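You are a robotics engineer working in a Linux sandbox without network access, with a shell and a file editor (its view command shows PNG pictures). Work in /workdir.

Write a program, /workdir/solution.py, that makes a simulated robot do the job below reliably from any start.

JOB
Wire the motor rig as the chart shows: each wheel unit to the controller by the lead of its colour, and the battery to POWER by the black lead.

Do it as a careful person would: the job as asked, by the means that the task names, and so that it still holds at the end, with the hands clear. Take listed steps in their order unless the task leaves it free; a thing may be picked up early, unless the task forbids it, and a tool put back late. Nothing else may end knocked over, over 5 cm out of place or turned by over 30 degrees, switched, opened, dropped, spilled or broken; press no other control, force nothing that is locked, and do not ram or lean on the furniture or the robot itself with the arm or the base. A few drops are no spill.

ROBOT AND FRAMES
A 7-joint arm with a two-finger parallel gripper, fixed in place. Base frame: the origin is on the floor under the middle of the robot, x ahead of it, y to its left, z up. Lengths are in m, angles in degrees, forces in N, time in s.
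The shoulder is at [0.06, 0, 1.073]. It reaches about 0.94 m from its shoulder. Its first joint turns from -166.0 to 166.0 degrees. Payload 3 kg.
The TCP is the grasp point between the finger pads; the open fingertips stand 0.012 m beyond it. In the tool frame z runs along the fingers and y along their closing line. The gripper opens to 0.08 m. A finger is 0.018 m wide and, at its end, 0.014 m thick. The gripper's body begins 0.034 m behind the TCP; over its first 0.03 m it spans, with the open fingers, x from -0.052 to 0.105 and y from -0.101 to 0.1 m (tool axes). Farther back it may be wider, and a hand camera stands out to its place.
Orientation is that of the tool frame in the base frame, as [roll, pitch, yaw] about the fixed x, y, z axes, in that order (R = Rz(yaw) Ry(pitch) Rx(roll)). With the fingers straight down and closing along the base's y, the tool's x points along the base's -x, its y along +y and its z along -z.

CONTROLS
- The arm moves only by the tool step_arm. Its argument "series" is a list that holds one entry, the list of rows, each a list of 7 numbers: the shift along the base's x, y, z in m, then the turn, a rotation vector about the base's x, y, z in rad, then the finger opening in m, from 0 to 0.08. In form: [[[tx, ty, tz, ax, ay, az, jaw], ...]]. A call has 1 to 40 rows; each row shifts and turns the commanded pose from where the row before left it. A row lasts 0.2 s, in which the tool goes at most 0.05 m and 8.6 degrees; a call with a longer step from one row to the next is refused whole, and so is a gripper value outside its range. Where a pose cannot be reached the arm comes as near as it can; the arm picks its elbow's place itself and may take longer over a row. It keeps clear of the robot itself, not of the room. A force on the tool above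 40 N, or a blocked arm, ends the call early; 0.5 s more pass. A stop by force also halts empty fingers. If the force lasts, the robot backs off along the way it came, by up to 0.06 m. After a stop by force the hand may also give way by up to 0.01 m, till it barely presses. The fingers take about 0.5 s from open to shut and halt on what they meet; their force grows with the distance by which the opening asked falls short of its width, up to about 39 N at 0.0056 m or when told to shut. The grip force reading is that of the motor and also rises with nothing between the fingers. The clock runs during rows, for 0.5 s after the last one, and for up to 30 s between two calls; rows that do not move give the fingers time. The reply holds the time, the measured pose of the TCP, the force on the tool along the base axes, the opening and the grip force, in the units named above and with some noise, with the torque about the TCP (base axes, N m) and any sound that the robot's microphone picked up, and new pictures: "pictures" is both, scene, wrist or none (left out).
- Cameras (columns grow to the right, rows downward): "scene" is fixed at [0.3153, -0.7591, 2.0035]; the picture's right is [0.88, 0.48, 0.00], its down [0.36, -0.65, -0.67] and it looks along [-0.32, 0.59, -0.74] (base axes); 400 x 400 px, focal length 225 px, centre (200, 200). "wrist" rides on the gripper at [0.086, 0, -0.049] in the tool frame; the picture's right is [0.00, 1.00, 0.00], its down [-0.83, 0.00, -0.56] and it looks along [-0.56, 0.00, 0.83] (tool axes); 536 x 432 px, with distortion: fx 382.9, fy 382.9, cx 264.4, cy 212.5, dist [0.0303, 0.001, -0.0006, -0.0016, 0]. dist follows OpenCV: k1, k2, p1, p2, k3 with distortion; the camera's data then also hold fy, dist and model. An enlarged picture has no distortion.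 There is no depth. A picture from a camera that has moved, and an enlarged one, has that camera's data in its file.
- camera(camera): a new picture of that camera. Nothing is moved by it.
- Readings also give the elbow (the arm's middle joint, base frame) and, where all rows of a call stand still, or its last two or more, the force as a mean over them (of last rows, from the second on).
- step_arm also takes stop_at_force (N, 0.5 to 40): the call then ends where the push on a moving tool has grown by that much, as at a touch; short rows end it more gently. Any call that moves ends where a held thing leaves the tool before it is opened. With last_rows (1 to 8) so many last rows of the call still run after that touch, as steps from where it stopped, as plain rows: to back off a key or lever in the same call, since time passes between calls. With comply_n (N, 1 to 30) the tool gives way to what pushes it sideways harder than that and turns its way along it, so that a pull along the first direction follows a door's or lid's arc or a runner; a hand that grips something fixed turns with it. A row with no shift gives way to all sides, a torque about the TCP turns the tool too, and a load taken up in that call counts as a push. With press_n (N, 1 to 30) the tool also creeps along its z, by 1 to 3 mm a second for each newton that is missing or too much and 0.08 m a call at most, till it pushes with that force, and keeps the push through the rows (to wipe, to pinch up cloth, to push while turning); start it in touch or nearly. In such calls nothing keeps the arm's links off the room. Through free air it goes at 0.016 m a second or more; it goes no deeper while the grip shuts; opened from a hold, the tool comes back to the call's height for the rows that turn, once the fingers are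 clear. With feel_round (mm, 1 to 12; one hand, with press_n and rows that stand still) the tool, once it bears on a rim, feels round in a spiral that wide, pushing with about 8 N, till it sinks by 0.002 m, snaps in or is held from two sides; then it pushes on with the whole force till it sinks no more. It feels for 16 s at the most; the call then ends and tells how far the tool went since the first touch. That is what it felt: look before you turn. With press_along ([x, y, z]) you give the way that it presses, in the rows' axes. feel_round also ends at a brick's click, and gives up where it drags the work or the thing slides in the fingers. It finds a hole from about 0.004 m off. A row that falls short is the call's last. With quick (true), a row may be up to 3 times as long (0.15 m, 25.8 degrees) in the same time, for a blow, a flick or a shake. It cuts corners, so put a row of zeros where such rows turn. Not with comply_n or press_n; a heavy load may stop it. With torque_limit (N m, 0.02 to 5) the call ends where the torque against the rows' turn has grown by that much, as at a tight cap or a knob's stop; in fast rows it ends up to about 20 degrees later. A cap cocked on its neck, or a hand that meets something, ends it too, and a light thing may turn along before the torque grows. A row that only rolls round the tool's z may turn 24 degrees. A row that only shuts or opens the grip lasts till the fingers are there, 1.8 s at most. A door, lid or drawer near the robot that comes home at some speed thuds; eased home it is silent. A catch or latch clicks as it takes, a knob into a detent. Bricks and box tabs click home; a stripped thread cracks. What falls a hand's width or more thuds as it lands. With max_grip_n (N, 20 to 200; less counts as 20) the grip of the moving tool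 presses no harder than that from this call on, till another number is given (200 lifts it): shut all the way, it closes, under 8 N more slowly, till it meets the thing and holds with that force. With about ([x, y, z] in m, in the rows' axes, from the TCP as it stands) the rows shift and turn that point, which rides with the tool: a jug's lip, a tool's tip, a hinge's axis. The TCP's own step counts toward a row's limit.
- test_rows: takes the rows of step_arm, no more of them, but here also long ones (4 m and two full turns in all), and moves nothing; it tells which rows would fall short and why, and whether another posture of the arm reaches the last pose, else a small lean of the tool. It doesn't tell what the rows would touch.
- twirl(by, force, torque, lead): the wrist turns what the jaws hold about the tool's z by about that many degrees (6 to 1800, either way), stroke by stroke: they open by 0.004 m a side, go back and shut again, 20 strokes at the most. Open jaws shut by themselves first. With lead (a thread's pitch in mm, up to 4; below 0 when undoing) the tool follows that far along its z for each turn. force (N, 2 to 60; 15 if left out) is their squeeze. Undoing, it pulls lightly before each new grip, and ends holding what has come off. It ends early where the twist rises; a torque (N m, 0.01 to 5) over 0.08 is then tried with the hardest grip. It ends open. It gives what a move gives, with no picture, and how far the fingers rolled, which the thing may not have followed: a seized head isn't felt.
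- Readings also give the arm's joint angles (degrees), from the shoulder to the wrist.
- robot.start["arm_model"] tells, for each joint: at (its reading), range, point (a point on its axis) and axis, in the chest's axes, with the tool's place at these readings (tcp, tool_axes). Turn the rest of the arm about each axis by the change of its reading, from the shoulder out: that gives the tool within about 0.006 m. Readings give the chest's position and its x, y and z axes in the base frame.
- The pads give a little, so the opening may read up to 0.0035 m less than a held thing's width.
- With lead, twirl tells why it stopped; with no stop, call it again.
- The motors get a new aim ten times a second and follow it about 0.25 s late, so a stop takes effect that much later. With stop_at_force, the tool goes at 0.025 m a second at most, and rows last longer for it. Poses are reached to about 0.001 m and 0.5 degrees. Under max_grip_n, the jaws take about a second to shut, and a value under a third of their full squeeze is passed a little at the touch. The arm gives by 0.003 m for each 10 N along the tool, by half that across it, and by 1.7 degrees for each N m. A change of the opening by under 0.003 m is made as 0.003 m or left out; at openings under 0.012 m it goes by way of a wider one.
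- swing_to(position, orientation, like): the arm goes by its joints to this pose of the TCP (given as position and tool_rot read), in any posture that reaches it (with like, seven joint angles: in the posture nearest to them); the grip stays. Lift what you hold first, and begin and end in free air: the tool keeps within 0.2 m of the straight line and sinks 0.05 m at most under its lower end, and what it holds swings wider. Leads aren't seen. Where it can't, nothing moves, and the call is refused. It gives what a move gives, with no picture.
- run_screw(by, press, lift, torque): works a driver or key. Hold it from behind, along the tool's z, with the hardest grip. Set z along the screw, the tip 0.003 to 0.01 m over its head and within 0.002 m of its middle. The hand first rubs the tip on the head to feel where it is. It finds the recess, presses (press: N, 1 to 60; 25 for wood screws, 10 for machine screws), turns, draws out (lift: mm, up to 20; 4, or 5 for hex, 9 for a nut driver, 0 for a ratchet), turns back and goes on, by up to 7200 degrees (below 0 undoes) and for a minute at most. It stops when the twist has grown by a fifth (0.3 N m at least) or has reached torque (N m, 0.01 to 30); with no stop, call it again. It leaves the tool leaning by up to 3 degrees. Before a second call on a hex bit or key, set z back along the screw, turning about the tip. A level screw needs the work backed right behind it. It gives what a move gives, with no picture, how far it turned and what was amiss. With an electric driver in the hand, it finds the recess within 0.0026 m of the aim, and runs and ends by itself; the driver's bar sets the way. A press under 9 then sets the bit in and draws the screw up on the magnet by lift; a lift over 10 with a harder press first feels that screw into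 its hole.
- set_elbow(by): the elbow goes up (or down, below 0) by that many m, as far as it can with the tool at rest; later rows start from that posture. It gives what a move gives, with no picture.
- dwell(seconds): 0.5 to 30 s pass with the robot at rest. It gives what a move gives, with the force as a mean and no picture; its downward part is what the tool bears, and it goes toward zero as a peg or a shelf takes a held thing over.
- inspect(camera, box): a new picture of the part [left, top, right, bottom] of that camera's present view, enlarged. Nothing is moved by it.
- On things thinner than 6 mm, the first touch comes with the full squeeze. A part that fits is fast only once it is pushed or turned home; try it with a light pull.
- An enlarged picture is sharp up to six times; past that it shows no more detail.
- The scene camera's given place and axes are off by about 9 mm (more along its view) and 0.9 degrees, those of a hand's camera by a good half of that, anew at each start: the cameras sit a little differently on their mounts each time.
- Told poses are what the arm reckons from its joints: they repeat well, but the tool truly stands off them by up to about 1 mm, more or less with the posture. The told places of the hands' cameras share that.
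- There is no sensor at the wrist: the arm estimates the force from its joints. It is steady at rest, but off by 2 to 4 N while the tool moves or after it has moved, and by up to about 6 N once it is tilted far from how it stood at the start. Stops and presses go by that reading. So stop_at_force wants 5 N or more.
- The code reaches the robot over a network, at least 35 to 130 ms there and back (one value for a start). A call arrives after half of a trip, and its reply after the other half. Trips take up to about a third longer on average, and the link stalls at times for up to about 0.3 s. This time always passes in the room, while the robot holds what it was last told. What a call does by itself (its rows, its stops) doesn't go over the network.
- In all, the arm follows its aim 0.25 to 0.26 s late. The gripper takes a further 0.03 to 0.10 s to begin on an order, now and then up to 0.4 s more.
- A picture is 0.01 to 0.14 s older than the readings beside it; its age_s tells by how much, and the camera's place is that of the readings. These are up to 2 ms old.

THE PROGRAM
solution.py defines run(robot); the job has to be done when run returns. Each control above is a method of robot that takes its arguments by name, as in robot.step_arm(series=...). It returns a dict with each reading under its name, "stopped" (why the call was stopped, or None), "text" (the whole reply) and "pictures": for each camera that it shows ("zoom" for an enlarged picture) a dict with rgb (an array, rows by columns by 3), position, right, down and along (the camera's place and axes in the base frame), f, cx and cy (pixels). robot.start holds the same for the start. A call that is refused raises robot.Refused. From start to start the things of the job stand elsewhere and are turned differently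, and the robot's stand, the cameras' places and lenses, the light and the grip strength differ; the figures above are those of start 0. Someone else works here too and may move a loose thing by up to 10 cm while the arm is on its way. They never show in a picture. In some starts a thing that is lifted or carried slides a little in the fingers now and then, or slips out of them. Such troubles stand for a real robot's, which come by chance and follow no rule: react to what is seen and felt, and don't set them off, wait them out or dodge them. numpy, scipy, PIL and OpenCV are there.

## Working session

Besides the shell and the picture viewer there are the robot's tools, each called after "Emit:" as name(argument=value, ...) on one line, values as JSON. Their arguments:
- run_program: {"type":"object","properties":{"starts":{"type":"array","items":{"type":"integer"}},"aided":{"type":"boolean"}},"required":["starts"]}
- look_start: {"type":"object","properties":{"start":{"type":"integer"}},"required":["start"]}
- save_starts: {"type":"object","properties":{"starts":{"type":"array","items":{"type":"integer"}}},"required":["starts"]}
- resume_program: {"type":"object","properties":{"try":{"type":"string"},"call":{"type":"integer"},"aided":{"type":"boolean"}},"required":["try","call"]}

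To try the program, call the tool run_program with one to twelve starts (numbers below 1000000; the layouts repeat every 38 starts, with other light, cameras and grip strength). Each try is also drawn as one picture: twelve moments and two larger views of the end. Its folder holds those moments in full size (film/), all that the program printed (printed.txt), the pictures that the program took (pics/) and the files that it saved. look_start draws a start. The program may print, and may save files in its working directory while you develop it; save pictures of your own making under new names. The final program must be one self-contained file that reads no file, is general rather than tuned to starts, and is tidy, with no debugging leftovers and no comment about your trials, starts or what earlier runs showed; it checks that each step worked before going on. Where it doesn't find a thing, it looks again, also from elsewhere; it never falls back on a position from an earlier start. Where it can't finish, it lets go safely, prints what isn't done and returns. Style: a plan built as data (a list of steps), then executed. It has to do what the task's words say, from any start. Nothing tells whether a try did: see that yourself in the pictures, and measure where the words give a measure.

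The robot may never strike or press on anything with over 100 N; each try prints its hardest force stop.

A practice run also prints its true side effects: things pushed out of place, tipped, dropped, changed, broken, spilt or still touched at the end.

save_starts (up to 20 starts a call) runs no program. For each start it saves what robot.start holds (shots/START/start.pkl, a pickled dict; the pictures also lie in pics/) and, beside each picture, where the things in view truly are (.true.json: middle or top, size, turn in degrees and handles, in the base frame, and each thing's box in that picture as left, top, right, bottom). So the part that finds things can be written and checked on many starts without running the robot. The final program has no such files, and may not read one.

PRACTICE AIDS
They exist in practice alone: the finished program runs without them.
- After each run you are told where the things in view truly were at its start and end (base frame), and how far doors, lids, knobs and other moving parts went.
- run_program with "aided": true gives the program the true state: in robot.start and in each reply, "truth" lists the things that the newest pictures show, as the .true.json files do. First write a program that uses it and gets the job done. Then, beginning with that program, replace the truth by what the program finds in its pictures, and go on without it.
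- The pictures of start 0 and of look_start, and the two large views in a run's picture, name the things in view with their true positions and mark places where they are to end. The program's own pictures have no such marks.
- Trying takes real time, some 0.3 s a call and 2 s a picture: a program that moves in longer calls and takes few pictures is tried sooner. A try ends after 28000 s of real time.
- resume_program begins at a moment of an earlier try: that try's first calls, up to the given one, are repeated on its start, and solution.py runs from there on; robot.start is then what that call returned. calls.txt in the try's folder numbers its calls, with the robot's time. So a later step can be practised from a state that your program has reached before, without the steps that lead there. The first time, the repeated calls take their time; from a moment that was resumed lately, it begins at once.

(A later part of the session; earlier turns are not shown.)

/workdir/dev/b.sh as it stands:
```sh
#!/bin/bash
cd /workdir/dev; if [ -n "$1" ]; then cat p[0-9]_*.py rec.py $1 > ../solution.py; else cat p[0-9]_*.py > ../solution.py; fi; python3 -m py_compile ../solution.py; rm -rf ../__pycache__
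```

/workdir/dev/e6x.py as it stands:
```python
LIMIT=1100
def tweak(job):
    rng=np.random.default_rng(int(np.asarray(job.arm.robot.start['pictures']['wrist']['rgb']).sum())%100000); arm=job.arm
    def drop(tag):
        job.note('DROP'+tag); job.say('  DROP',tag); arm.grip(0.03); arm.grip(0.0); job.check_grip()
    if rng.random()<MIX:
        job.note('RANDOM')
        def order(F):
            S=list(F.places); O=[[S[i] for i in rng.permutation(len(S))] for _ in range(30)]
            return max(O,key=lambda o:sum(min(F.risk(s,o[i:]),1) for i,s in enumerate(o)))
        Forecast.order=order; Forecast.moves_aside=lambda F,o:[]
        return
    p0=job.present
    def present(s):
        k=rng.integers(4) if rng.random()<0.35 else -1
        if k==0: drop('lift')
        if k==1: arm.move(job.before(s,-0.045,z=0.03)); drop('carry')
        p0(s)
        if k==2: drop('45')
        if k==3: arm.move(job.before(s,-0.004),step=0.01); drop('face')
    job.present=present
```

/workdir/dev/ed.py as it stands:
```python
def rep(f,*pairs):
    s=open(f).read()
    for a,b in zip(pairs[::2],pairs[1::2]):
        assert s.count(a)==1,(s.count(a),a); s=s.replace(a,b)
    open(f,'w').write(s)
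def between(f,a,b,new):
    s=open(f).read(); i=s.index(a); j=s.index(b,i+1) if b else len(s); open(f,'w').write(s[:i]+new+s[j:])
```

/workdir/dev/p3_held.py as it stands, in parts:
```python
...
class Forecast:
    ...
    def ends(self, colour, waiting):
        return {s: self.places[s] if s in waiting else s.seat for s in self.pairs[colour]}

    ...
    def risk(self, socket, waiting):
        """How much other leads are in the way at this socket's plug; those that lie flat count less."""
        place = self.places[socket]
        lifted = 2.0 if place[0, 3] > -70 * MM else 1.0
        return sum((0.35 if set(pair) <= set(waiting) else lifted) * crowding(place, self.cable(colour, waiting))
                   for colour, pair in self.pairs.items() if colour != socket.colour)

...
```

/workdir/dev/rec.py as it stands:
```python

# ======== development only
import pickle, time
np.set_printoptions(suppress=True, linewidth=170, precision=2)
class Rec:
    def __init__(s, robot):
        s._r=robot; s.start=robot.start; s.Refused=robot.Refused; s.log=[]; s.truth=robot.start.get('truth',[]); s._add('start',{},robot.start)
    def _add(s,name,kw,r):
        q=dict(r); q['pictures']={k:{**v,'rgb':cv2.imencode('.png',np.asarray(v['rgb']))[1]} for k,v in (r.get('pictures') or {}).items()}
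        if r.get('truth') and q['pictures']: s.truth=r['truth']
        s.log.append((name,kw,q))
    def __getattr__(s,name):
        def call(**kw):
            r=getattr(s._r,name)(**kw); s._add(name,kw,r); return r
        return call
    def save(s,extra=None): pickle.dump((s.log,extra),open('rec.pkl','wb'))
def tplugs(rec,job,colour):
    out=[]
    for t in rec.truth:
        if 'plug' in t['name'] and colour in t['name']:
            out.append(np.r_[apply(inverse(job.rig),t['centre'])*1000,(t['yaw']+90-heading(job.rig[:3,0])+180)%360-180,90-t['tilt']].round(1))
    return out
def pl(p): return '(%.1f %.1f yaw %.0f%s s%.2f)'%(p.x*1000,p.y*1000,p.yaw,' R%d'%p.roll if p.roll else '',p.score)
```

View /workdir/pics/m.png

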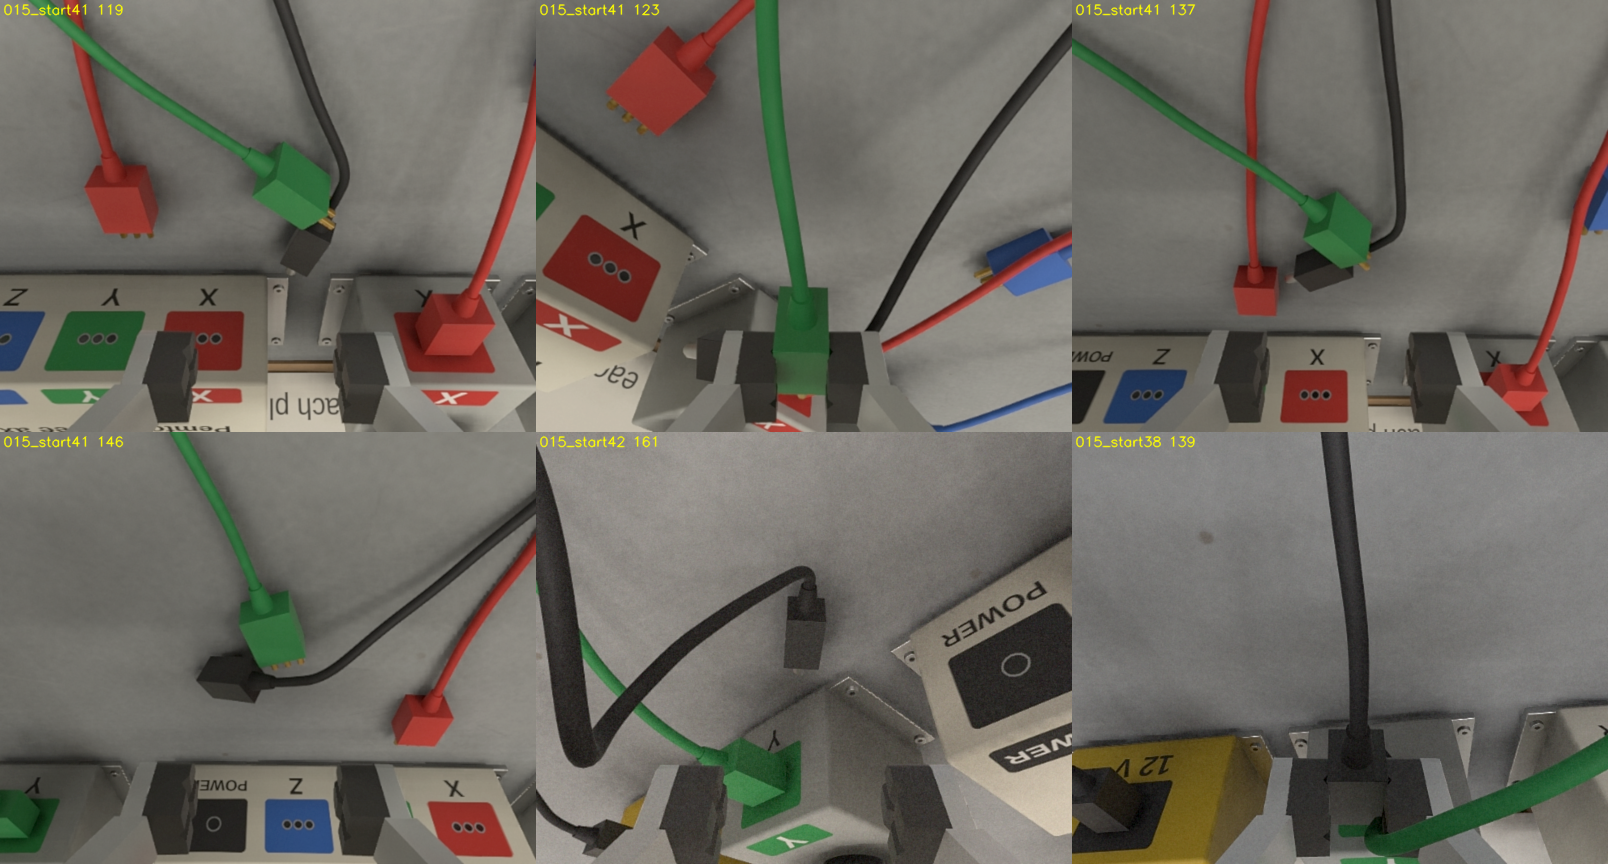

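```bash
cd /workdir/dev && python3 - <<'E'
exec(open('ed.py').read())
rep('e6x.py','range(30)]','range(300)]\n            cross=lambda s,w:np.diff([f[1,3] for f in F.ends(s.colour,w).values()])[0]<0.05','sum(min(F.risk(s,o[i:]),1) for','sum(min(F.risk(s,o[i:]),1)-9*cross(s,o[i+1:]) for')
E
(cat e5.py; echo MIX=1; cat e6x.py) > e6.py; bash b.sh e6.py
```

```text
(no output)
```

Emit:
run_program(starts=[38,39,41,42,43,44,47,54], aided=true)

```text
start 38: the program ran to its end; ended at 623 s after 253 calls; force stops 5, the hardest at 190 N; side effects: none; picture: runs/017_start38/film.png
truly, at the start (base frame, m): red motor lead middle [0.341, 0.488, 0.743]; green motor lead middle [0.43, 0.39, 0.743]; blue motor lead middle [0.233, 0.652, 0.743]; black power lead middle [0.578, 0.309, 0.743]; black power plug middle [0.707, 0.342, 0.747], turned -54.0 degrees
truly, at the end (base frame, m): red motor lead middle [0.37, 0.583, 0.755]; red motor plug middle [0.423, 0.699, 0.779], turned -45.0 degrees; red motor plug middle [0.498, 0.624, 0.78], turned -45.0 degrees; green motor lead middle [0.537, 0.452, 0.772]; green motor plug middle [0.53, 0.591, 0.78], turned -45.0 degrees; green motor plug middle [0.669, 0.453, 0.784], turned -46.0 degrees; blue motor lead middle [0.387, 0.594, 0.761]; blue motor plug middle [0.352, 0.77, 0.78], turned -45.0 degrees; blue motor plug middle [0.563, 0.559, 0.78], turned -45.0 degrees; black power lead middle [0.629, 0.411, 0.782]; black power plug middle [0.597, 0.525, 0.78], turned 137.0 degrees; black power plug middle [0.71, 0.33, 0.747], turned 134.0 degrees
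Not done: the black lead to the battery.
filled 7 0:RANDOM 31:in row 5: the force on the tool passed i 32:hand did not get there 33:in row 1: the force on the tool passed i 34:in row 2: the force on the tool passed i 35:in row 1: the force on the tool passed i 36:hand did not get there 37:in row 1: the force on the tool passed i 101:search2 121:search3 161:not every plug is home 164:search3 169:POP 188:not every plug is home 193:search4 193:hand has no room at plug 209:no loose black plug is t 214:search4 214:hand has no room at plug 220:search5 220:hand has no room at plug 224:search3 228:plug has to be turned fi 233:elbow 236:search2 242:plug has slid too far in 251:not every plug is home | - 0.2 1.0 0.8 -2.0 -0.2 0.8 1.5

start 39: the program ran to its end; ended at 393 s after 202 calls; force stops 0; side effects: none; picture: runs/017_start39/film.png
truly, at the start (base frame, m): red motor lead middle [0.265, 0.38, 0.743]; red motor plug middle [0.335, 0.494, 0.747], turned -54.0 degrees; red motor plug middle [0.394, 0.413, 0.747], turned -54.0 degrees; green motor lead middle [0.337, 0.255, 0.744]; green motor plug middle [0.414, 0.364, 0.747], turned -56.0 degrees; green motor plug middle [0.468, 0.277, 0.747], turned -52.0 degrees; black power lead middle [0.444, 0.228, 0.743]; black power plug middle [0.508, 0.345, 0.747], turned -51.0 degrees; black power plug middle [0.572, 0.268, 0.747], turned -51.0 degrees
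truly, at the end (base frame, m): red motor lead middle [0.309, 0.429, 0.758]; red motor plug middle [0.352, 0.558, 0.78], turned -45.0 degrees; red motor plug middle [0.427, 0.483, 0.78], turned -45.0 degrees; green motor lead middle [0.45, 0.3, 0.755]; green motor plug middle [0.46, 0.45, 0.78], turned -45.0 degrees; green motor plug middle [0.6, 0.309, 0.78], turned -44.0 degrees; blue motor lead middle [0.313, 0.459, 0.766]; blue motor plug middle [0.282, 0.628, 0.78], turned -45.0 degrees; blue motor plug middle [0.492, 0.418, 0.78], turned -46.0 degrees; black power lead middle [0.518, 0.232, 0.758]; black power plug middle [0.525, 0.385, 0.78], turned -45.0 degrees; black power plug middle [0.678, 0.232, 0.78], turned -45.0 degrees
filled 8 0:RANDOM 7:not all sockets are made 10:elbow 15:elbow 16:search2 36:search3 40:plug has to be freed fro 51:plug has to be freed fro 77:elbow 78:search3 118:plug has to be freed fro | 1.2 1.0 0.8 1.0 1.0 0.8 -0.8 1.8

start 41: the program ran to its end; ended at 623 s after 287 calls; force stops 0; side effects: none; picture: runs/017_start41/film.png
truly, at the start (base frame, m): red motor lead middle [0.309, 0.356, 0.743]; green motor lead middle [0.398, 0.274, 0.743]; green motor plug middle [0.462, 0.393, 0.747], turned -50.0 degrees; green motor plug middle [0.524, 0.315, 0.747], turned -51.0 degrees; blue motor lead middle [0.115, 0.461, 0.743]; black power lead middle [0.32, 0.254, 0.745]; black power plug middle [0.429, 0.337, 0.747], turned -71.0 degrees; black power plug middle [0.451, 0.239, 0.749], turned -74.0 degrees
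truly, at the end (base frame, m): red motor lead middle [0.268, 0.471, 0.756]; red motor plug middle [0.317, 0.593, 0.78], turned -45.0 degrees; red motor plug middle [0.392, 0.518, 0.78], turned -45.0 degrees; green motor lead middle [0.421, 0.327, 0.76]; green motor plug middle [0.425, 0.485, 0.78], turned -45.0 degrees; green motor plug middle [0.565, 0.345, 0.78], turned -45.0 degrees; blue motor lead middle [0.285, 0.491, 0.765]; blue motor plug middle [0.246, 0.664, 0.78], turned -45.0 degrees; blue motor plug middle [0.457, 0.452, 0.78], turned -42.0 degrees; black power lead middle [0.489, 0.261, 0.762]; black power plug middle [0.49, 0.421, 0.78], turned -45.0 degrees; black power plug middle [0.643, 0.268, 0.78], turned -45.0 degrees
filled 8 0:RANDOM 85:plug has to be freed fro 115:plug has to be freed fro 116:POP 131:plug has to be freed fro 142:plug has to be freed fro 153:plug has to be freed fro 164:plug has to be freed fro 175:plug has to be freed fro 221:not every plug is home 224:search2 228:fingers missed plug 234:search5 238:plug has to be freed fro | 0.2 0.5 0.0 1.0 1.2 0.5 0.0 1.0

start 42: the program ran to its end; ended at 405 s after 207 calls; force stops 0; side effects: none; picture: runs/017_start42/film.png
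truly, at the start (base frame, m): red motor lead middle [0.278, 0.48, 0.743]; red motor plug middle [0.348, 0.594, 0.747], turned -54.0 degrees; red motor plug middle [0.408, 0.514, 0.747], turned -54.0 degrees; green motor lead middle [0.47, 0.326, 0.743]; green motor plug middle [0.481, 0.459, 0.747], turned -27.0 degrees; green motor plug middle [0.571, 0.414, 0.747], turned -27.0 degrees; blue motor lead middle [0.183, 0.632, 0.743]; black power lead middle [0.596, 0.185, 0.743]; black power plug middle [0.563, 0.315, 0.747], turned -8.0 degrees; black power plug middle [0.662, 0.301, 0.747], turned -8.0 degrees
truly, at the end (base frame, m): red motor lead middle [0.308, 0.576, 0.755]; red motor plug middle [0.352, 0.699, 0.78], turned -46.0 degrees; red motor plug middle [0.427, 0.624, 0.78], turned -45.0 degrees; green motor lead middle [0.433, 0.478, 0.761]; green motor plug middle [0.459, 0.591, 0.779], turned -46.0 degrees; green motor plug middle [0.6, 0.452, 0.78], turned -45.0 degrees; blue motor lead middle [0.312, 0.607, 0.765]; blue motor plug middle [0.281, 0.77, 0.78], turned -45.0 degrees; blue motor plug middle [0.491, 0.56, 0.78], turned -49.0 degrees; black power lead middle [0.52, 0.37, 0.76]; black power plug middle [0.525, 0.527, 0.78], turned -45.0 degrees; black power plug middle [0.678, 0.374, 0.78], turned -45.0 degrees
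filled 8 0:RANDOM 48:plug has to be freed fro 149:fingers missed plug 154:fingers missed plug 159:plug has to be freed fro 167:search2 171:fingers missed plug 176:plug has to be freed fro 184:search2 | 0.5 1.0 1.2 0.8 1.0 0.8 0.2 1.2

start 43: the program ran to its end; ended at 391 s after 193 calls; force stops 0; side effects: none; picture: runs/017_start43/film.png
truly, at the start (base frame, m): red motor lead middle [0.262, 0.408, 0.743]; red motor plug middle [0.336, 0.52, 0.747], turned -56.0 degrees; red motor plug middle [0.393, 0.437, 0.747], turned -56.0 degrees; green motor lead middle [0.383, 0.348, 0.743]; green motor plug middle [0.452, 0.466, 0.747], turned -56.0 degrees; green motor plug middle [0.508, 0.384, 0.747], turned -56.0 degrees; blue motor lead middle [0.171, 0.502, 0.743]; blue motor plug middle [0.17, 0.635, 0.747], turned -21.0 degrees; blue motor plug middle [0.263, 0.599, 0.747], turned -21.0 degrees; black power lead middle [0.53, 0.227, 0.743]; black power plug middle [0.64, 0.303, 0.747], turned -78.0 degrees; black power plug middle [0.662, 0.205, 0.747], turned -78.0 degrees
truly, at the end (base frame, m): red motor lead middle [0.296, 0.514, 0.758]; red motor plug middle [0.352, 0.628, 0.78], turned -45.0 degrees; red motor plug middle [0.427, 0.553, 0.78], turned -46.0 degrees; green motor lead middle [0.454, 0.364, 0.757]; green motor plug middle [0.459, 0.521, 0.78], turned -45.0 degrees; green motor plug middle [0.6, 0.381, 0.78], turned -45.0 degrees; blue motor lead middle [0.319, 0.532, 0.77]; blue motor plug middle [0.282, 0.699, 0.78], turned -45.0 degrees; blue motor plug middle [0.491, 0.489, 0.78], turned -48.0 degrees; black power lead middle [0.52, 0.299, 0.759]; black power plug middle [0.525, 0.456, 0.78],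 turned -45.0 degrees; black power plug middle [0.678, 0.303, 0.78], turned -45.0 degrees
filled 8 0:RANDOM 121:plug has to be freed fro 149:plug has to be freed fro 168:feel 181:feel | 0.5 0.8 1.0 0.5 1.5 0.5 0.2 0.8

start 44: the program ran to its end; ended at 407 s after 212 calls; force stops 0; side effects: none; picture: runs/017_start44/film.png
truly, at the start (base frame, m): red motor lead middle [0.346, 0.493, 0.743]; red motor plug middle [0.397, 0.617, 0.747], turned -45.0 degrees; red motor plug middle [0.468, 0.546, 0.747], turned -45.0 degrees; green motor lead middle [0.343, 0.445, 0.744]; green motor plug middle [0.419, 0.555, 0.747], turned -57.0 degrees; green motor plug middle [0.473, 0.471, 0.747], turned -57.0 degrees; blue motor lead middle [0.224, 0.61, 0.743]; blue motor plug middle [0.346, 0.664, 0.747], turned -44.0 degrees; black power lead middle [0.406, 0.261, 0.742]; black power plug middle [0.467, 0.381, 0.747], turned -49.0 degrees; black power plug middle [0.533, 0.305, 0.747], turned -49.0 degrees
truly, at the end (base frame, m): red motor lead middle [0.399, 0.541, 0.766]; red motor plug middle [0.386, 0.662, 0.78], turned -45.0 degrees; red motor plug middle [0.461, 0.589, 0.78], turned -48.0 degrees; green motor lead middle [0.485, 0.403, 0.759]; green motor plug middle [0.495, 0.556, 0.78], turned -45.0 degrees; green motor plug middle [0.635, 0.416, 0.78], turned -45.0 degrees; blue motor lead middle [0.354, 0.556, 0.765]; blue motor plug middle [0.317, 0.734, 0.78], turned -45.0 degrees; blue motor plug middle [0.527, 0.524, 0.78], turned -45.0 degrees; black power lead middle [0.555, 0.336, 0.758]; black power plug middle [0.56, 0.491, 0.78], turned -45.0 degrees; black power plug middle [0.713, 0.339, 0.78], turned -45.0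 degrees
filled 8 0:RANDOM 66:fingers missed plug 71:plug has to be freed fro 154:plug has to be freed fro 165:plug has to be freed fro 176:plug has to be freed fro 184:search2 188:fingers missed plug | 2.0 2.0 0.5 0.2 0.8 0.2 0.8 1.0

start 47: the program ran to its end; ended at 321 s after 184 calls; force stops 1, the hardest at 40 N; side effects: none; picture: runs/017_start47/film.png
truly, at the start (base frame, m): red motor lead middle [0.392, 0.41, 0.743]; red motor plug middle [0.475, 0.515, 0.747], turned -60.0 degrees; red motor plug middle [0.525, 0.429, 0.747], turned -60.0 degrees; green motor lead middle [0.584, 0.208, 0.743]; green motor plug middle [0.585, 0.341, 0.747], turned -22.0 degrees; green motor plug middle [0.677, 0.302, 0.747], turned -23.0 degrees; blue motor lead middle [0.269, 0.492, 0.743]; blue motor plug middle [0.316, 0.617, 0.747], turned -43.0 degrees; blue motor plug middle [0.39, 0.549, 0.747], turned -43.0 degrees; black power lead middle [0.531, 0.143, 0.743]; black power plug middle [0.535, 0.275, 0.747], turned -22.0 degrees; black power plug middle [0.627, 0.238, 0.747], turned -24.0 degrees
truly, at the end (base frame, m): red motor lead middle [0.406, 0.474, 0.758]; red motor plug middle [0.458, 0.593, 0.78], turned -45.0 degrees; red motor plug middle [0.534, 0.518, 0.78], turned -45.0 degrees; green motor lead middle [0.547, 0.357, 0.761]; green motor plug middle [0.566, 0.485, 0.779], turned -44.0 degrees; green motor plug middle [0.706, 0.345, 0.78], turned -45.0 degrees; blue motor lead middle [0.424, 0.486, 0.764]; blue motor plug middle [0.388, 0.664, 0.78], turned -45.0 degrees; blue motor plug middle [0.598, 0.453, 0.78], turned -46.0 degrees; black power lead middle [0.628, 0.263, 0.759]; black power plug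 middle [0.631, 0.421, 0.78], turned -45.0 degrees; black power plug middle [0.784, 0.268, 0.78], turned -45.0 degrees
filled 8 0:RANDOM 36:plug slipped out of fing 117:plug has to be freed fro 161:search2 | 0.2 1.0 1.2 -0.2 0.8 0.5 0.0 0.0

start 54: the program ran to its end; ended at 326 s after 170 calls; force stops 0; side effects: none; picture: runs/017_start54/film.png
truly, at the start (base frame, m): red motor lead middle [0.386, 0.347, 0.743]; red motor plug middle [0.38, 0.481, 0.747], turned -19.0 degrees; red motor plug middle [0.474, 0.448, 0.747], turned -19.0 degrees; green motor lead middle [0.533, 0.257, 0.743]; green motor plug middle [0.519, 0.389, 0.747], turned -16.0 degrees; green motor plug middle [0.615, 0.361, 0.747], turned -16.0 degrees; blue motor lead middle [0.156, 0.503, 0.742]; blue motor plug middle [0.25, 0.599, 0.747], turned -66.0 degrees; blue motor plug middle [0.29, 0.507, 0.747], turned -66.0 degrees; black power lead middle [0.52, 0.177, 0.744]; black power plug middle [0.581, 0.295, 0.747], turned -49.0 degrees; black power plug middle [0.646, 0.219, 0.747], turned -49.0 degrees
truly, at the end (base frame, m): red motor lead middle [0.367, 0.515, 0.757]; red motor plug middle [0.423, 0.628, 0.78], turned -45.0 degrees; red motor plug middle [0.498, 0.553, 0.78], turned -45.0 degrees; green motor lead middle [0.507, 0.402, 0.761]; green motor plug middle [0.53, 0.521, 0.779], turned -45.0 degrees; green motor plug middle [0.671, 0.381, 0.78], turned -45.0 degrees; blue motor lead middle [0.383, 0.532, 0.765]; blue motor plug middle [0.353, 0.699, 0.78], turned -45.0 degrees; blue motor plug middle [0.562, 0.489, 0.78], turned -48.0 degrees; black power lead middle [0.591, 0.3, 0.759]; black power plug middle [0.596, 0.456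, 0.78], turned -45.0 degrees; black power plug middle [0.749, 0.303, 0.78], turned -45.0 degrees
filled 8 0:RANDOM 118:search2 140:plug has to be freed fro | 0.0 -0.5 1.0 0.8 1.0 -0.5 -0.2 0.5
```

```bash
cd /workdir/dev; ls; cat b.sh; wc -l p[0-9]_*.py; ls /workdir /workdir/tries 2>/dev/null | tail -40
```

```text
b.sh
ba0.py
base.py
cam.py
cmdtrack.py
drag.py
e1.py
e2.py
e3.py
e4.py
e5.py
e6.py
e6x.py
e7.py
ed.py
el.py
fl.py
held
hv.py
j.py
mkheld.py
mkres.py
mont.py
p1_head.py
p2_vision.py
p3_held.py
p4_arm.py
p5_job.py
rec.py
replay.py
stops.py
t1.py
t2.py
t3.py
t4.py
t5.py
t6.py
t7.py
t8.py
th.py
th2.py
th3.py
#!/bin/bash
cd /workdir/dev; if [ -n "$1" ]; then cat p[0-9]_*.py rec.py $1 > ../solution.py; else cat p[0-9]_*.py > ../solution.py; fi; python3 -m py_compile ../solution.py; rm -rf ../__pycache__
   95 p1_head.py
  487 p2_vision.py
  236 p3_held.py
  101 p4_arm.py
  411 p5_job.py
 1330 total
/workdir:
dev
pics
runs
shots
solution.py
start0
```

```bash
cd /workdir/dev; cat p1_head.py p4_arm.py
```

```text
"""Wire the motor rig: every lead joins the two sockets of its colour.

Poses are 4 x 4 matrices. The rig's frame has its origin amid the controller's
sockets, x into their face, y to the left and z up. A plug's frame has its origin
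in the middle of the plug's body and x along the pins.
"""
import itertools
from dataclasses import dataclass, replace
from functools import cached_property, lru_cache, partial
from typing import Callable

import cv2
import numpy as np
from scipy import ndimage
from scipy.optimize import least_squares
from scipy.spatial.transform import Rotation

MM = 0.001
COLOURS = ("red", "green", "blue", "black")

# The parts.
PANEL = (36 * MM, 28 * MM)      # coloured field round each socket
SOCKET_PITCH = 46 * MM          # on the controller
SOCKET_HEIGHT = 40 * MM         # above the table
BODY_LENGTH = 26 * MM
BODY_HEIGHT = 14 * MM
BODY_WIDTH = {"red": 20 * MM, "green": 20 * MM, "blue": 20 * MM, "black": 14 * MM}
PIN_LENGTH = {"red": 9 * MM, "green": 9 * MM, "blue": 9 * MM, "black": 9.5 * MM}
SLEEVE_LENGTH = 10 * MM         # strain relief behind the body
LEAD_LENGTH = 0.45

# The hand.
LEAN = 10.0                     # degrees by which the fingers point toward the pins
LOOK_JAW = 40 * MM
PAD_GIVE = 0.9 * MM             # the opening reads this much less than a held plug's width
GRIP_HEIGHT = 11 * MM           # TCP above the plug's middle: the fingertips stay above leads on the table
TRAVEL_HEIGHT = 42 * MM         # TCP above the sockets
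PUSH_LIMIT = 23.0               # N, till the click
SEAT_FORCE = 13.0               # N, after the click
ATTEMPTS = 6                    # for one plug
ROUNDS = 3                      # of plugging in and checking

# Places from which to search for a plug: x, y from its socket, z and heading.
LOOKOUTS = [(-0.17, 0, 0.25, 0), (-0.22, 0.2, 0.25, 0), (-0.22, -0.2, 0.25, 0), (-0.05, 0, 0.1, 0),
            (-0.1, 0.15, 0.14, 20), (-0.1, -0.15, 0.14, -20), (-0.1, 0.3, 0.14, 0), (-0.1, -0.3, 0.14, 0),
            (-0.3, 0, 0.25, 0)]


class Trouble(Exception):
    """A step did not work."""


# ---------------------------------------------------------------- geometry

def pose(x=0.0, y=0.0, z=0.0, yaw=0.0, pitch=0.0, roll=0.0):
    frame = np.eye(4)
    frame[:3, :3] = Rotation.from_euler("xyz", [roll, pitch, yaw], degrees=True).as_matrix()
    frame[:3, 3] = x, y, z
    return frame


def hand(x, y, z, yaw=0.0, lean=LEAN):
    """Tool pose with the fingers down and the camera looking along the heading yaw."""
    return pose(x, y, z, yaw, 180.0 - lean)


inverse = np.linalg.inv


def apply(frame, points):
    return np.asarray(points) @ frame[:3, :3].T + frame[:3, 3]


def shifted(frame, shift):
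    moved = frame.copy()
    moved[:3, 3] += shift
    return moved


def raised(frame, height):
    return shifted(frame, [0.0, 0.0, height])


def turn_between(start, end):
    return Rotation.from_matrix(end[:3, :3] @ start[:3, :3].T).as_rotvec()


def heading(vector):
    return np.degrees(np.arctan2(vector[1], vector[0]))


def grid(*axes):
    return np.array(list(itertools.product(*axes)), float)


# ---------------------------------------------------------------- the arm

class Arm:
    """Moves the tool to poses, and keeps track of the pose that the robot is commanded to."""

    def __init__(self, robot):
        self.robot = robot
        self.reading = robot.start
        self.shoulder = np.array(robot.start["chest position"]) + robot.start["arm_model"]["point"][0]
        self.mount = Mount()
        self.aim = self.tool
        self.aim_count = 1      # readings that the estimate of the commanded pose rests on
        self.jaw = min(self.opening, 0.08)
        self.sounds = set()

    @property
    def tool(self):
        return pose(*self.reading["position"], *self.reading["tool_rot"][::-1])

    @property
    def opening(self):
        return self.reading["gripper_width"]

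    @property
    def force(self):
        return np.array(self.reading.get("mean force", self.reading["contact_force"]))

    def rows(self, goals, step):
        rows = []
        for start, end in zip([self.aim, *goals], goals):
            shift, turn = end[:3, 3] - start[:3, 3], turn_between(start, end)
            count = int(max(np.linalg.norm(shift) / step, np.degrees(np.linalg.norm(turn)) / 8)) + 1
            rows += [[*(shift / count).tolist(), *(turn / count).tolist(), float(self.jaw)]] * count
        return rows

    def move(self, *goals, jaw=None, step=0.04, rest=0, look=False, touching=False, roughly=False, **options):
        """Go through these poses, then rest for some rows.

        A move that is meant to be touching tells whether nothing stopped it; any other must not be stopped,
        and has to arrive unless it is only meant roughly.
        """
        if jaw is not None:
            self.jaw = jaw
        rows = self.rows(goals, step) + [[0.0] * 6 + [float(self.jaw)]] * rest
        for first in range(0, len(rows), 40):
            if look and first + 40 >= len(rows):
                options["pictures"] = "wrist"
            self.reading = self.robot.step_arm(series=[rows[first:first + 40]], **options)
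            self.sounds |= {sound for sound in ("snap", "pop") if sound in str(self.reading.get("heard"))}
            if self.reading["stopped"]:
                break
        if self.reading["stopped"] or "press_n" in options:
            self.aim, self.aim_count = self.tool, 0
            if not touching:
                raise Trouble(f"the arm was {self.reading['stopped']}")
        else:
            self.aim = goals[-1].copy() if goals else self.aim
            if touching:
                self.aim_count = min(self.aim_count, 2)
            elif goals:
                self.track()
                if not roughly and np.linalg.norm((self.tool - goals[-1])[:3, 3]) > 8 * MM:
                    raise Trouble("the hand did not get there")
        return not self.reading["stopped"]

    def track(self):
        """In free air the tool scatters round the commanded pose, so the readings are averaged."""
        shift, turn = (self.tool - self.aim)[:3, 3], turn_between(self.aim, self.tool)
        lost = np.linalg.norm(shift) > 1.6 * MM or np.degrees(np.linalg.norm(turn)) > 1.0
        self.aim_count = 1 if lost else min(self.aim_count + 1, 6)
        self.aim = shifted(self.aim, shift / self.aim_count)
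        self.aim[:3, :3] = Rotation.from_rotvec(turn / self.aim_count).as_matrix() @ self.aim[:3, :3]

    def lift_elbow(self):
        """The elbow wanders aside over many moves, till joints come to their ends."""
        outward, elbow = (np.array(self.reading[part]) - self.shoulder for part in ("position", "elbow"))
        if abs(np.cross(outward, elbow)[2]) > 0.09 * np.linalg.norm(outward[:2]):
            self.reading = self.robot.set_elbow(by=0.3)
            self.aim_count = 0

    def grip(self, jaw):
        self.move(jaw=jaw, rest=2, touching=True)

    def look(self, *goals, **options):
        self.move(*goals, rest=2, look=True, **options)
        view = View(self.reading["pictures"]["wrist"], self.mount, self.opening)
        if len(self.mount.samples) < 6:
            self.mount.note(self.tool, view.told)
        self.last_view = view
        return view

    def zoom(self, points):
        """An enlarged picture of these points of the tool's frame."""
        view = self.last_view
        pixels = view.project(view.tool, points)
        low = np.clip(pixels.min(axis=0), 0, view.size - 60)
        high = np.clip(pixels.max(axis=0), low + 60, view.size)
        reply = self.robot.inspect(camera="wrist", box=[int(v) for v in (*low, *high)])
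        return View(reply["pictures"]["zoom"], self.mount, self.opening)
```

```bash
cd /workdir/dev; cat p5_job.py
```

```text
# ---------------------------------------------------------------- the job

class Job:
    def __init__(self, robot):
        self.arm = Arm(robot)
        self.rig = None
        self.sockets = []
        self.plugs = {colour: [] for colour in COLOURS}     # loose plugs, as last seen
        self.held = None
        self.blocked = []                                   # where the fingers did not get down to a plug

    def find_rig(self, attempt):
        """Look outward from above: toward bright colours if any show, else farther and farther round."""
        bearing = heading(self.arm.tool[:3, 3] - self.arm.shoulder)
        waiting = [bearing + turn for turn in (0, -35, 35, -70, 70, -105, 105, -140, 140)]
        outward = hand((0.45, 0.55, 0.38)[attempt], 0, 0.08, lean=5)
        done = []
        while waiting and len(done) < 14:
            goal = waiting.pop(0)
            if abs(goal) > 140 or any(abs(goal - other) < 8 for other in done):
                continue
            arc = np.linspace(bearing, goal, int(abs(goal - bearing) / 20) + 2)[1:]
            view = self.arm.look(*[pose(*self.arm.shoulder, yaw=a) @ outward for a in arc], jaw=LOOK_JAW, roughly=True)
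            bearing = goal
            done.append(goal)
            if len(done) == 1:
                gauge_camera([view], search=True)
            self.rig = spot_controller(view)
            if self.rig is not None:
                return
            rows, columns = np.nonzero(view.mask("red") + view.mask("green"))
            if len(rows) > 100:
                ray = view.rays([[np.median(columns), np.median(rows)]])[0]
                waiting.insert(0, heading(view.camera()[:3, 3] + 0.55 * ray - self.arm.shoulder))
        raise Trouble("the controller is nowhere to be seen")

    def survey(self, attempt):
        """Find all sockets, and measure them and the camera's seat from far and near."""
        x, y, z = ((-0.25, 0.14, 0.3), (-0.2, 0.16, 0.26), (-0.27, 0.11, 0.34))[attempt]
        far = [self.look_from(hand(x, side * y, z, lean=0)) for side in (1, -1)]
        if not gauge_camera(far, search=True):
            raise Trouble("the finger pads are not made out")
        self.rig = next((rig for rig in map(spot_controller, far) if rig is not None), self.rig)
        for reaches in ((4, 2), (3, 2)):
            self.sockets = spot_sockets(far, self.rig)
            if len(self.sockets) < 3:
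                raise Trouble("the sockets are not made out")
            self.rig, _ = fit_rig(far, self.rig, self.sockets, reaches, camera_play=0.01)
        near = self.look_along_face()
        self.rig = align_rig(far + near, self.rig, self.sockets)
        for reaches in ((5, 3), (2,)):
            gauge_camera(far + near, search=False)
            self.rig, seen = fit_rig(far + near, self.rig, self.sockets, reaches, camera_play=0.5)
        if len(self.sockets) < 2 * len(COLOURS) or seen[len(far):].max(axis=0).min() < 0.6 - 0.15 * attempt:
            raise Trouble("not all sockets are made out")
        for view in far:
            self.note_plugs(view)

    def free(self, colour):
        """The sockets of this colour that wait for a plug, from right to left."""
        return sorted((s for s in self.sockets if s.colour == colour and not s.filled), key=lambda s: s.y)

    def note_plugs(self, view, wanted=COLOURS):
        """Find the loose plugs in this picture, by colour, and remember them."""
        found = {colour: spot_plugs(view, self.rig, colour, colour in wanted) for colour in COLOURS if self.free(colour)}
        for colour, plugs in found.items():
            count, known = len(self.free(colour)), self.plugs[colour]
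            del plugs[count:]
            for plug in plugs:
                same = min(known, key=plug.distance, default=None)
                if same and (plug.distance(same) < 25 * MM or len(known) + len(plugs) > count):
                    known.remove(same)
            self.plugs[colour] = (plugs + known)[:count]
        return found

    def find_plugs(self, attempt):
        """Look over the table till every loose plug has been seen."""
        lookouts = [hand(x, y, z, yaw, 0) for x, y, z, yaw in LOOKOUTS[3 * attempt:][:3]]
        while any(len(self.plugs[colour]) < len(self.free(colour)) for colour in COLOURS):
            if not lookouts:
                raise Trouble("some are not to be seen")
            self.note_plugs(self.look_from(lookouts.pop(0)))

    # ------------------------------------------------------------ moving about

    @property
    def place(self):
        """The tool's commanded pose in the rig's frame."""
        return inverse(self.rig) @ self.arm.aim

    def rise(self, height=TRAVEL_HEIGHT):
        """Go straight up to where the hand is above the rig and the leads; first draw held pins back."""
        if self.held is not None and self.place[2, 3] > -8 * MM and self.depth() > -6 * MM:
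            self.arm.move(shifted(self.arm.tool, (-10 * MM - self.depth()) * self.rig[:3, 0]), step=4 * MM)
        missing = height - self.place[2, 3]
        if missing > 3 * MM:
            self.arm.move(raised(self.arm.aim, missing), step=0.02)

    def look_from(self, place, roughly=True):
        self.rise()
        self.arm.lift_elbow()
        return self.arm.look(self.rig @ place, jaw=LOOK_JAW, roughly=roughly)

    def look_at_face(self, y):
        return self.look_from(hand(-0.05, y, 0.085), roughly=False)

    def look_along_face(self):
        ys = [socket.y for socket in self.sockets]
        return [self.look_at_face(y) for y in np.linspace(min(ys) + 0.055, max(ys) - 0.055, 4)]

    def obstacles(self, but=None):
        loose = [plug for plugs in self.plugs.values() for plug in plugs if plug is not but]
        return obstacles(self.sockets, loose)

    # ------------------------------------------------------------ fetching a plug

    def plug_for(self, socket):
        """The left plug of a lead is for its left socket, so that the lead gets no twist."""
        plugs = sorted(self.plugs[socket.colour], key=lambda plug: plug.y)
        return plugs[min(self.free(socket.colour).index(socket), len(plugs) - 1)] if plugs else None

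    def forecast(self):
        plugs = {socket: self.plug_for(socket) for socket in self.sockets if not socket.filled}
        return Forecast(self.sockets, {s: plug.frame if plug else s.seat for s, plug in plugs.items()})

    def locate(self, socket):
        """Get a close look at the plug for this socket; search the table if it is not where it was."""
        colour = socket.colour
        lookouts = [hand(x, np.clip(socket.y + y, -0.42, 0.42), z, yaw, 0) for x, y, z, yaw in LOOKOUTS]
        for _ in range(6):
            # Both ends have to be seen to tell left from right; later on, any loose end will do.
            while lookouts and len(self.plugs[colour]) < (len(self.free(colour)) if len(lookouts) > 4 else 1):
                self.note_plugs(self.look_from(lookouts.pop(0)), [colour])
            plug = self.plug_for(socket)
            if plug is None:
                break
            over = pose(plug.x, plug.y, yaw=np.clip(plug.yaw, -45, 45))
            self.plugs[colour].remove(plug)
            view = self.look_from(over @ hand(-0.01, 0, TRAVEL_HEIGHT))
            found = self.note_plugs(view, [colour])[colour]
            for seen in found:
                if seen.distance(plug) < 20 * MM:
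                    return seen, view
            self.plugs[colour] = found
        raise Trouble(f"no loose {colour} plug is to be seen")

    def lean_for(self, socket):
        """Toward the end of its reach the arm needs the wrist farther back."""
        distance = np.linalg.norm(apply(self.rig, [0, socket.y, 0]) - self.arm.shoulder)
        return LEAN + np.clip((distance - 0.865) / (3.3 * MM), 0, 9)

    def take(self, socket, frame, grasp, jaw):
        """Come down from above and shut the fingers on the plug that is at frame."""
        goal = self.rig @ grasp
        above = raised(goal, TRAVEL_HEIGHT - grasp[2, 3])
        self.arm.move(above, raised(goal, 18 * MM), jaw=jaw, step=0.02)
        down = self.arm.move(goal, step=2.5 * MM, stop_at_force=7, touching=True)
        if down or self.arm.tool[2, 3] < goal[2, 3] + 2 * MM:
            self.arm.grip(0.0)
            if not self.dropped:
                self.held = Held(socket, inverse(self.arm.tool) @ self.rig @ frame, above)
                self.blocked = []
                return
        else:
            self.blocked = [grasp[:2, 3], *self.blocked[:1]]
        self.let_go()
        raise Trouble("the fingers missed the plug")

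    def choose_grasp(self, socket, plug, attempt):
        """The best grasp where the fingers have not been blocked; every third time they open wider."""
        best = None
        for grasp, jaw in grasps(plug, self.obstacles(but=plug), self.lean_for(socket), (7, 7, 12)[attempt % 3] * MM):
            best = best or (grasp, jaw)
            if all(np.linalg.norm(grasp[:2, 3] - place) > 6 * MM for place in self.blocked):
                return grasp, jaw
        if best is None:
            raise Trouble("the hand has no room at the plug")
        return best

    def pick(self, socket, attempt):
        """Take the plug for this socket, lift it, and see whether it alone has come along."""
        plug, view = self.locate(socket)
        forecast = self.forecast()
        buried = attempt < 3 and forecast.risk(socket, forecast.places) > 0.5 and overhung(view, self.rig, plug)
        self.take(socket, plug.frame, *self.choose_grasp(socket, plug, attempt))
        self.plugs[plug.colour].remove(plug)
        arm, held = self.arm, self.held
        view = arm.look(held.origin, step=0.02)
        self.check_grip()
        excess = arm.opening + PAD_GIVE - BODY_WIDTH[plug.colour]
        held.on_edge = excess < -4 * MM
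        held.tangled = buried or held.covered(view) or (abs(excess) > MM and not held.on_edge)

    @property
    def dropped(self):
        return self.arm.opening < BODY_HEIGHT - 4 * MM

    def check_grip(self):
        if self.dropped:
            raise Trouble("the plug slipped out of the fingers")

    def note_release(self):
        """Remember that the plug is to be looked for under the hand."""
        frame = inverse(self.rig) @ self.arm.tool @ self.held.frame
        plug = Plug(self.held.colour, min(frame[0, 3], -30 * MM), frame[1, 3], heading(frame[:3, 0]))
        self.plugs[plug.colour].insert(0, plug)

    def let_go(self):
        """Open and rise. A lead that is caught on a finger falls off above the place where it was caught."""
        arm, held, self.held = self.arm, self.held, None
        arm.grip(min(arm.opening + 8 * MM, 0.08))
        free = arm.move(raised(arm.aim, max(TRAVEL_HEIGHT - self.place[2, 3], 0) + 10 * MM), stop_at_force=7, touching=True)
        if held is not None and (held.tangled or not free):
            arm.move(held.origin, jaw=LOOK_JAW, rest=2, stop_at_force=12, touching=True)
            arm.move(raised(arm.aim, 50 * MM), stop_at_force=12, touching=True)
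        self.rise()

    def lay_down(self, cables=()):
        """Put the held plug down clear of the leads and of these cables, pointing at the rig as nearly as can be.

        A plug that is held on edge is let go just above the table, so that its lead rolls it flat.
        """
        self.rise()
        held, blocks, forecast = self.held, self.obstacles(), self.forecast()
        here = self.place[:2, 3]
        side = 2 * forecast.pairs[held.colour].index(held.socket) - 1

        def cost(spot):
            way = np.linalg.norm(spot - here)
            return (forecast.drawback(held.socket, pose(*spot), cables) + 2 * way + abs(spot[1] - held.socket.y)
                    + 2 * (held.tangled and way < 50 * MM))

        spots = sorted(grid(np.arange(-0.21, -0.045, 0.02), here[1] + np.arange(-0.12, 0.121, 0.012)), key=cost)
        places = [hand(x, y, GRIP_HEIGHT + BODY_HEIGHT / 2 - SOCKET_HEIGHT, 0 if held.forward else -110 * side) for x, y in spots]
        place = next((p for p in places if clearance(p, 0.04, blocks, solid=True) > 0), places[0])
        goal = self.rig @ place
        self.arm.move(raised(goal, TRAVEL_HEIGHT - place[2, 3]), raised(goal, 30 * MM), step=0.02)
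        if not held.on_edge:
            self.arm.move(raised(goal, MM), step=2.5 * MM, stop_at_force=6, touching=True)
        self.note_release()
        self.let_go()

    # ------------------------------------------------------------ plugging in

    def before(self, socket, depth, y=0.0, z=0.0):
        """The tool's pose that puts the ends of the held plug's pins this deep into the socket."""
        return self.rig @ pose(depth, socket.y + y, z) @ inverse(self.held.tip)

    def depth(self):
        return (inverse(self.rig) @ self.arm.tool @ self.held.tip)[0, 3]

    def present(self, socket):
        """Bring the plug before its socket and measure, against the table, how it sits in the fingers."""
        arm, held = self.arm, self.held
        self.rise()
        arm.look(self.before(socket, -45 * MM, z=30 * MM), self.before(socket, -45 * MM, z=8 * MM), step=0.025)
        self.check_grip()
        view = arm.zoom(apply(held.frame, grid([-18, 18], [-14, 14], [-16, 13]) * MM))
        held.values, share = fit_held(view, held.colour, held.values)
        if share < 0.55:
            raise Trouble("the plug in the fingers is not made out")
        home = inverse(self.rig) @ self.before(socket, PIN_LENGTH[held.colour] - 1.5 * MM)
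        if clearance(home, arm.opening, self.obstacles()) < 0 or held.values[2] < -16 * MM:
            raise Trouble("the plug has slid too far in the fingers")

    def push(self, steps, limit, to_click=True):
        """Push on by these steps (mm) till the force is over the limit, or the plug clicks."""
        arm, inward = self.arm, self.rig[:3, 0]
        for step in steps:
            if -arm.force @ inward > limit or (to_click and "snap" in arm.sounds):
                return
            arm.move(shifted(arm.aim, step * MM * inward), step=1.2 * MM, rest=2, touching=True)
            self.check_grip()

    def insert(self, socket):
        """Plug in; where the pins bear on the rim, feel round for the holes."""
        arm = self.arm
        for radius in (3, 5):
            self.present(socket)
            for depth, step in ((-9, 15), (-4.5, 4), (-1.5, 4)):
                arm.move(self.before(socket, depth * MM), step=step * MM, rest=1)
            arm.sounds.discard("snap")
            self.push([5], PUSH_LIMIT)
            if self.depth() < 1.3 * MM:
                arm.move(shifted(arm.tool, -MM * self.rig[:3, 0]), step=2 * MM, touching=True)
                arm.move(rest=2, press_n=9, feel_round=radius, press_along=self.rig[:3, 0].tolist(), touching=True)
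            if self.depth() > 1.3 * MM:
                self.push([3, 3, 2.5, 2, 2, 2, 2], PUSH_LIMIT)
            if "snap" in arm.sounds:
                return self.leave_in(socket)
        raise Trouble("the plug does not click in")

    def leave_in(self, socket):
        """Seat the plug against the panel, ease off and let go."""
        self.push([2, 2], SEAT_FORCE, to_click=False)
        self.arm.move(shifted(self.arm.tool, MM * self.rig[:3, 0]), step=2 * MM, touching=True)
        socket.filled = True
        self.let_go()

    def press_home(self, socket, gap):
        """Take hold of a plug that is partly in, and push it all the way."""
        frame = pose(-gap) @ socket.seat
        grasp = frame @ hand(-3 * MM, 0, GRIP_HEIGHT - 2 * MM, lean=self.lean_for(socket))
        self.take(socket, frame, grasp, BODY_WIDTH[socket.colour] + 9 * MM)
        self.arm.sounds.discard("snap")
        self.push([2] * 9, PUSH_LIMIT)
        self.leave_in(socket)

    def empty_hand(self):
        if self.held is not None and not self.dropped:
            self.lay_down()
        elif self.held is not None:
            self.note_release()
            self.let_go()
        self.rise()

    def move_aside(self, socket, cables, attempt):
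        """Put the plug for this socket where these cables will not come to lie."""
        self.empty_hand()
        self.pick(socket, attempt)
        self.lay_down(cables)

    def connect(self, socket, attempt):
        """Fetch the plug and plug it in."""
        self.empty_hand()
        if "pop" in self.arm.sounds:
            self.review()
        gap = gap_at(self.look_at_face(socket.y), self.rig, socket) if socket.tried else None
        if gap is not None:
            return self.press_home(socket, max(gap, 0.0))
        self.pick(socket, attempt)
        if self.held.tangled:
            raise Trouble("the plug has to be freed from another lead first")
        if self.held.on_edge or not self.held.forward:
            raise Trouble("the plug has to be turned first")
        socket.tried = True
        self.insert(socket)

    def review(self):
        """Look which plugs are still home; more strictly if one has been heard to come loose."""
        limit = (1.5 if "pop" in self.arm.sounds else 2.4) * MM
        self.arm.sounds.discard("pop")
        views = self.look_along_face()
        for socket in self.sockets:
            view = min(views, key=lambda view: abs((inverse(self.rig) @ view.tool)[1, 3] - socket.y))
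            if socket.filled and not is_home(view, self.rig, socket, limit):
                socket.filled = is_home(self.look_at_face(socket.y), self.rig, socket, limit)

    def check(self, attempt):
        self.empty_hand()
        self.review()
        if not all(socket.filled for socket in self.sockets):
            raise Trouble("not every plug is home")

    def withdraw(self, attempt):
        self.empty_hand()
        self.arm.move(self.rig @ hand(-0.2, 0, 0.3, lean=0), jaw=LOOK_JAW)


# ---------------------------------------------------------------- the plan

@dataclass
class Step:
    name: str
    action: Callable    # is told how many attempts went before, and raises Trouble if it does not work
    attempts: int = 3
    vital: bool = False     # the steps after it cannot do without it


def survey_plan(job):
    return [Step("find the rig", job.find_rig, vital=True),
            Step("measure the sockets", job.survey, vital=True),
            Step("find the plugs", job.find_plugs)]


def wiring_plan(job):
    forecast = job.forecast()
    order = forecast.order()
    moves = list(forecast.moves_aside(order))
    plan = []
    for turn, socket in enumerate(order):
        plan += [Step(f"move aside the {other}", partial(job.move_aside, other, cables))
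                 for other, when, cables in moves if when == turn]
        plan.append(Step(f"connect the {socket}", partial(job.connect, socket), ATTEMPTS))
    return plan + [Step("check the wiring", job.check, attempts=1, vital=True)]


def execute(plan, robot):
    """Take the steps in turn, each anew after a mishap. Tells whether the vital ones worked."""
    for step in plan:
        for attempt in range(step.attempts):
            try:
                step.action(attempt)
                break
            except (Trouble, robot.Refused) as trouble:
                print(f"{step.name}: {trouble}")
        else:
            if step.vital:
                return False
    return True


def run(robot):
    job = Job(robot)
    if not execute(survey_plan(job), robot):
        print("Not done: no lead is plugged in.")
        return
    wired = any(execute(wiring_plan(job), robot) for _ in range(ROUNDS))
    execute([Step("take the hand away", job.withdraw)], robot)
    missing = [f"the {socket}" for socket in job.sockets if not socket.filled]
    print("The rig is wired." if wired else f"Not done: {', '.join(missing) or 'the last check'}.")
```

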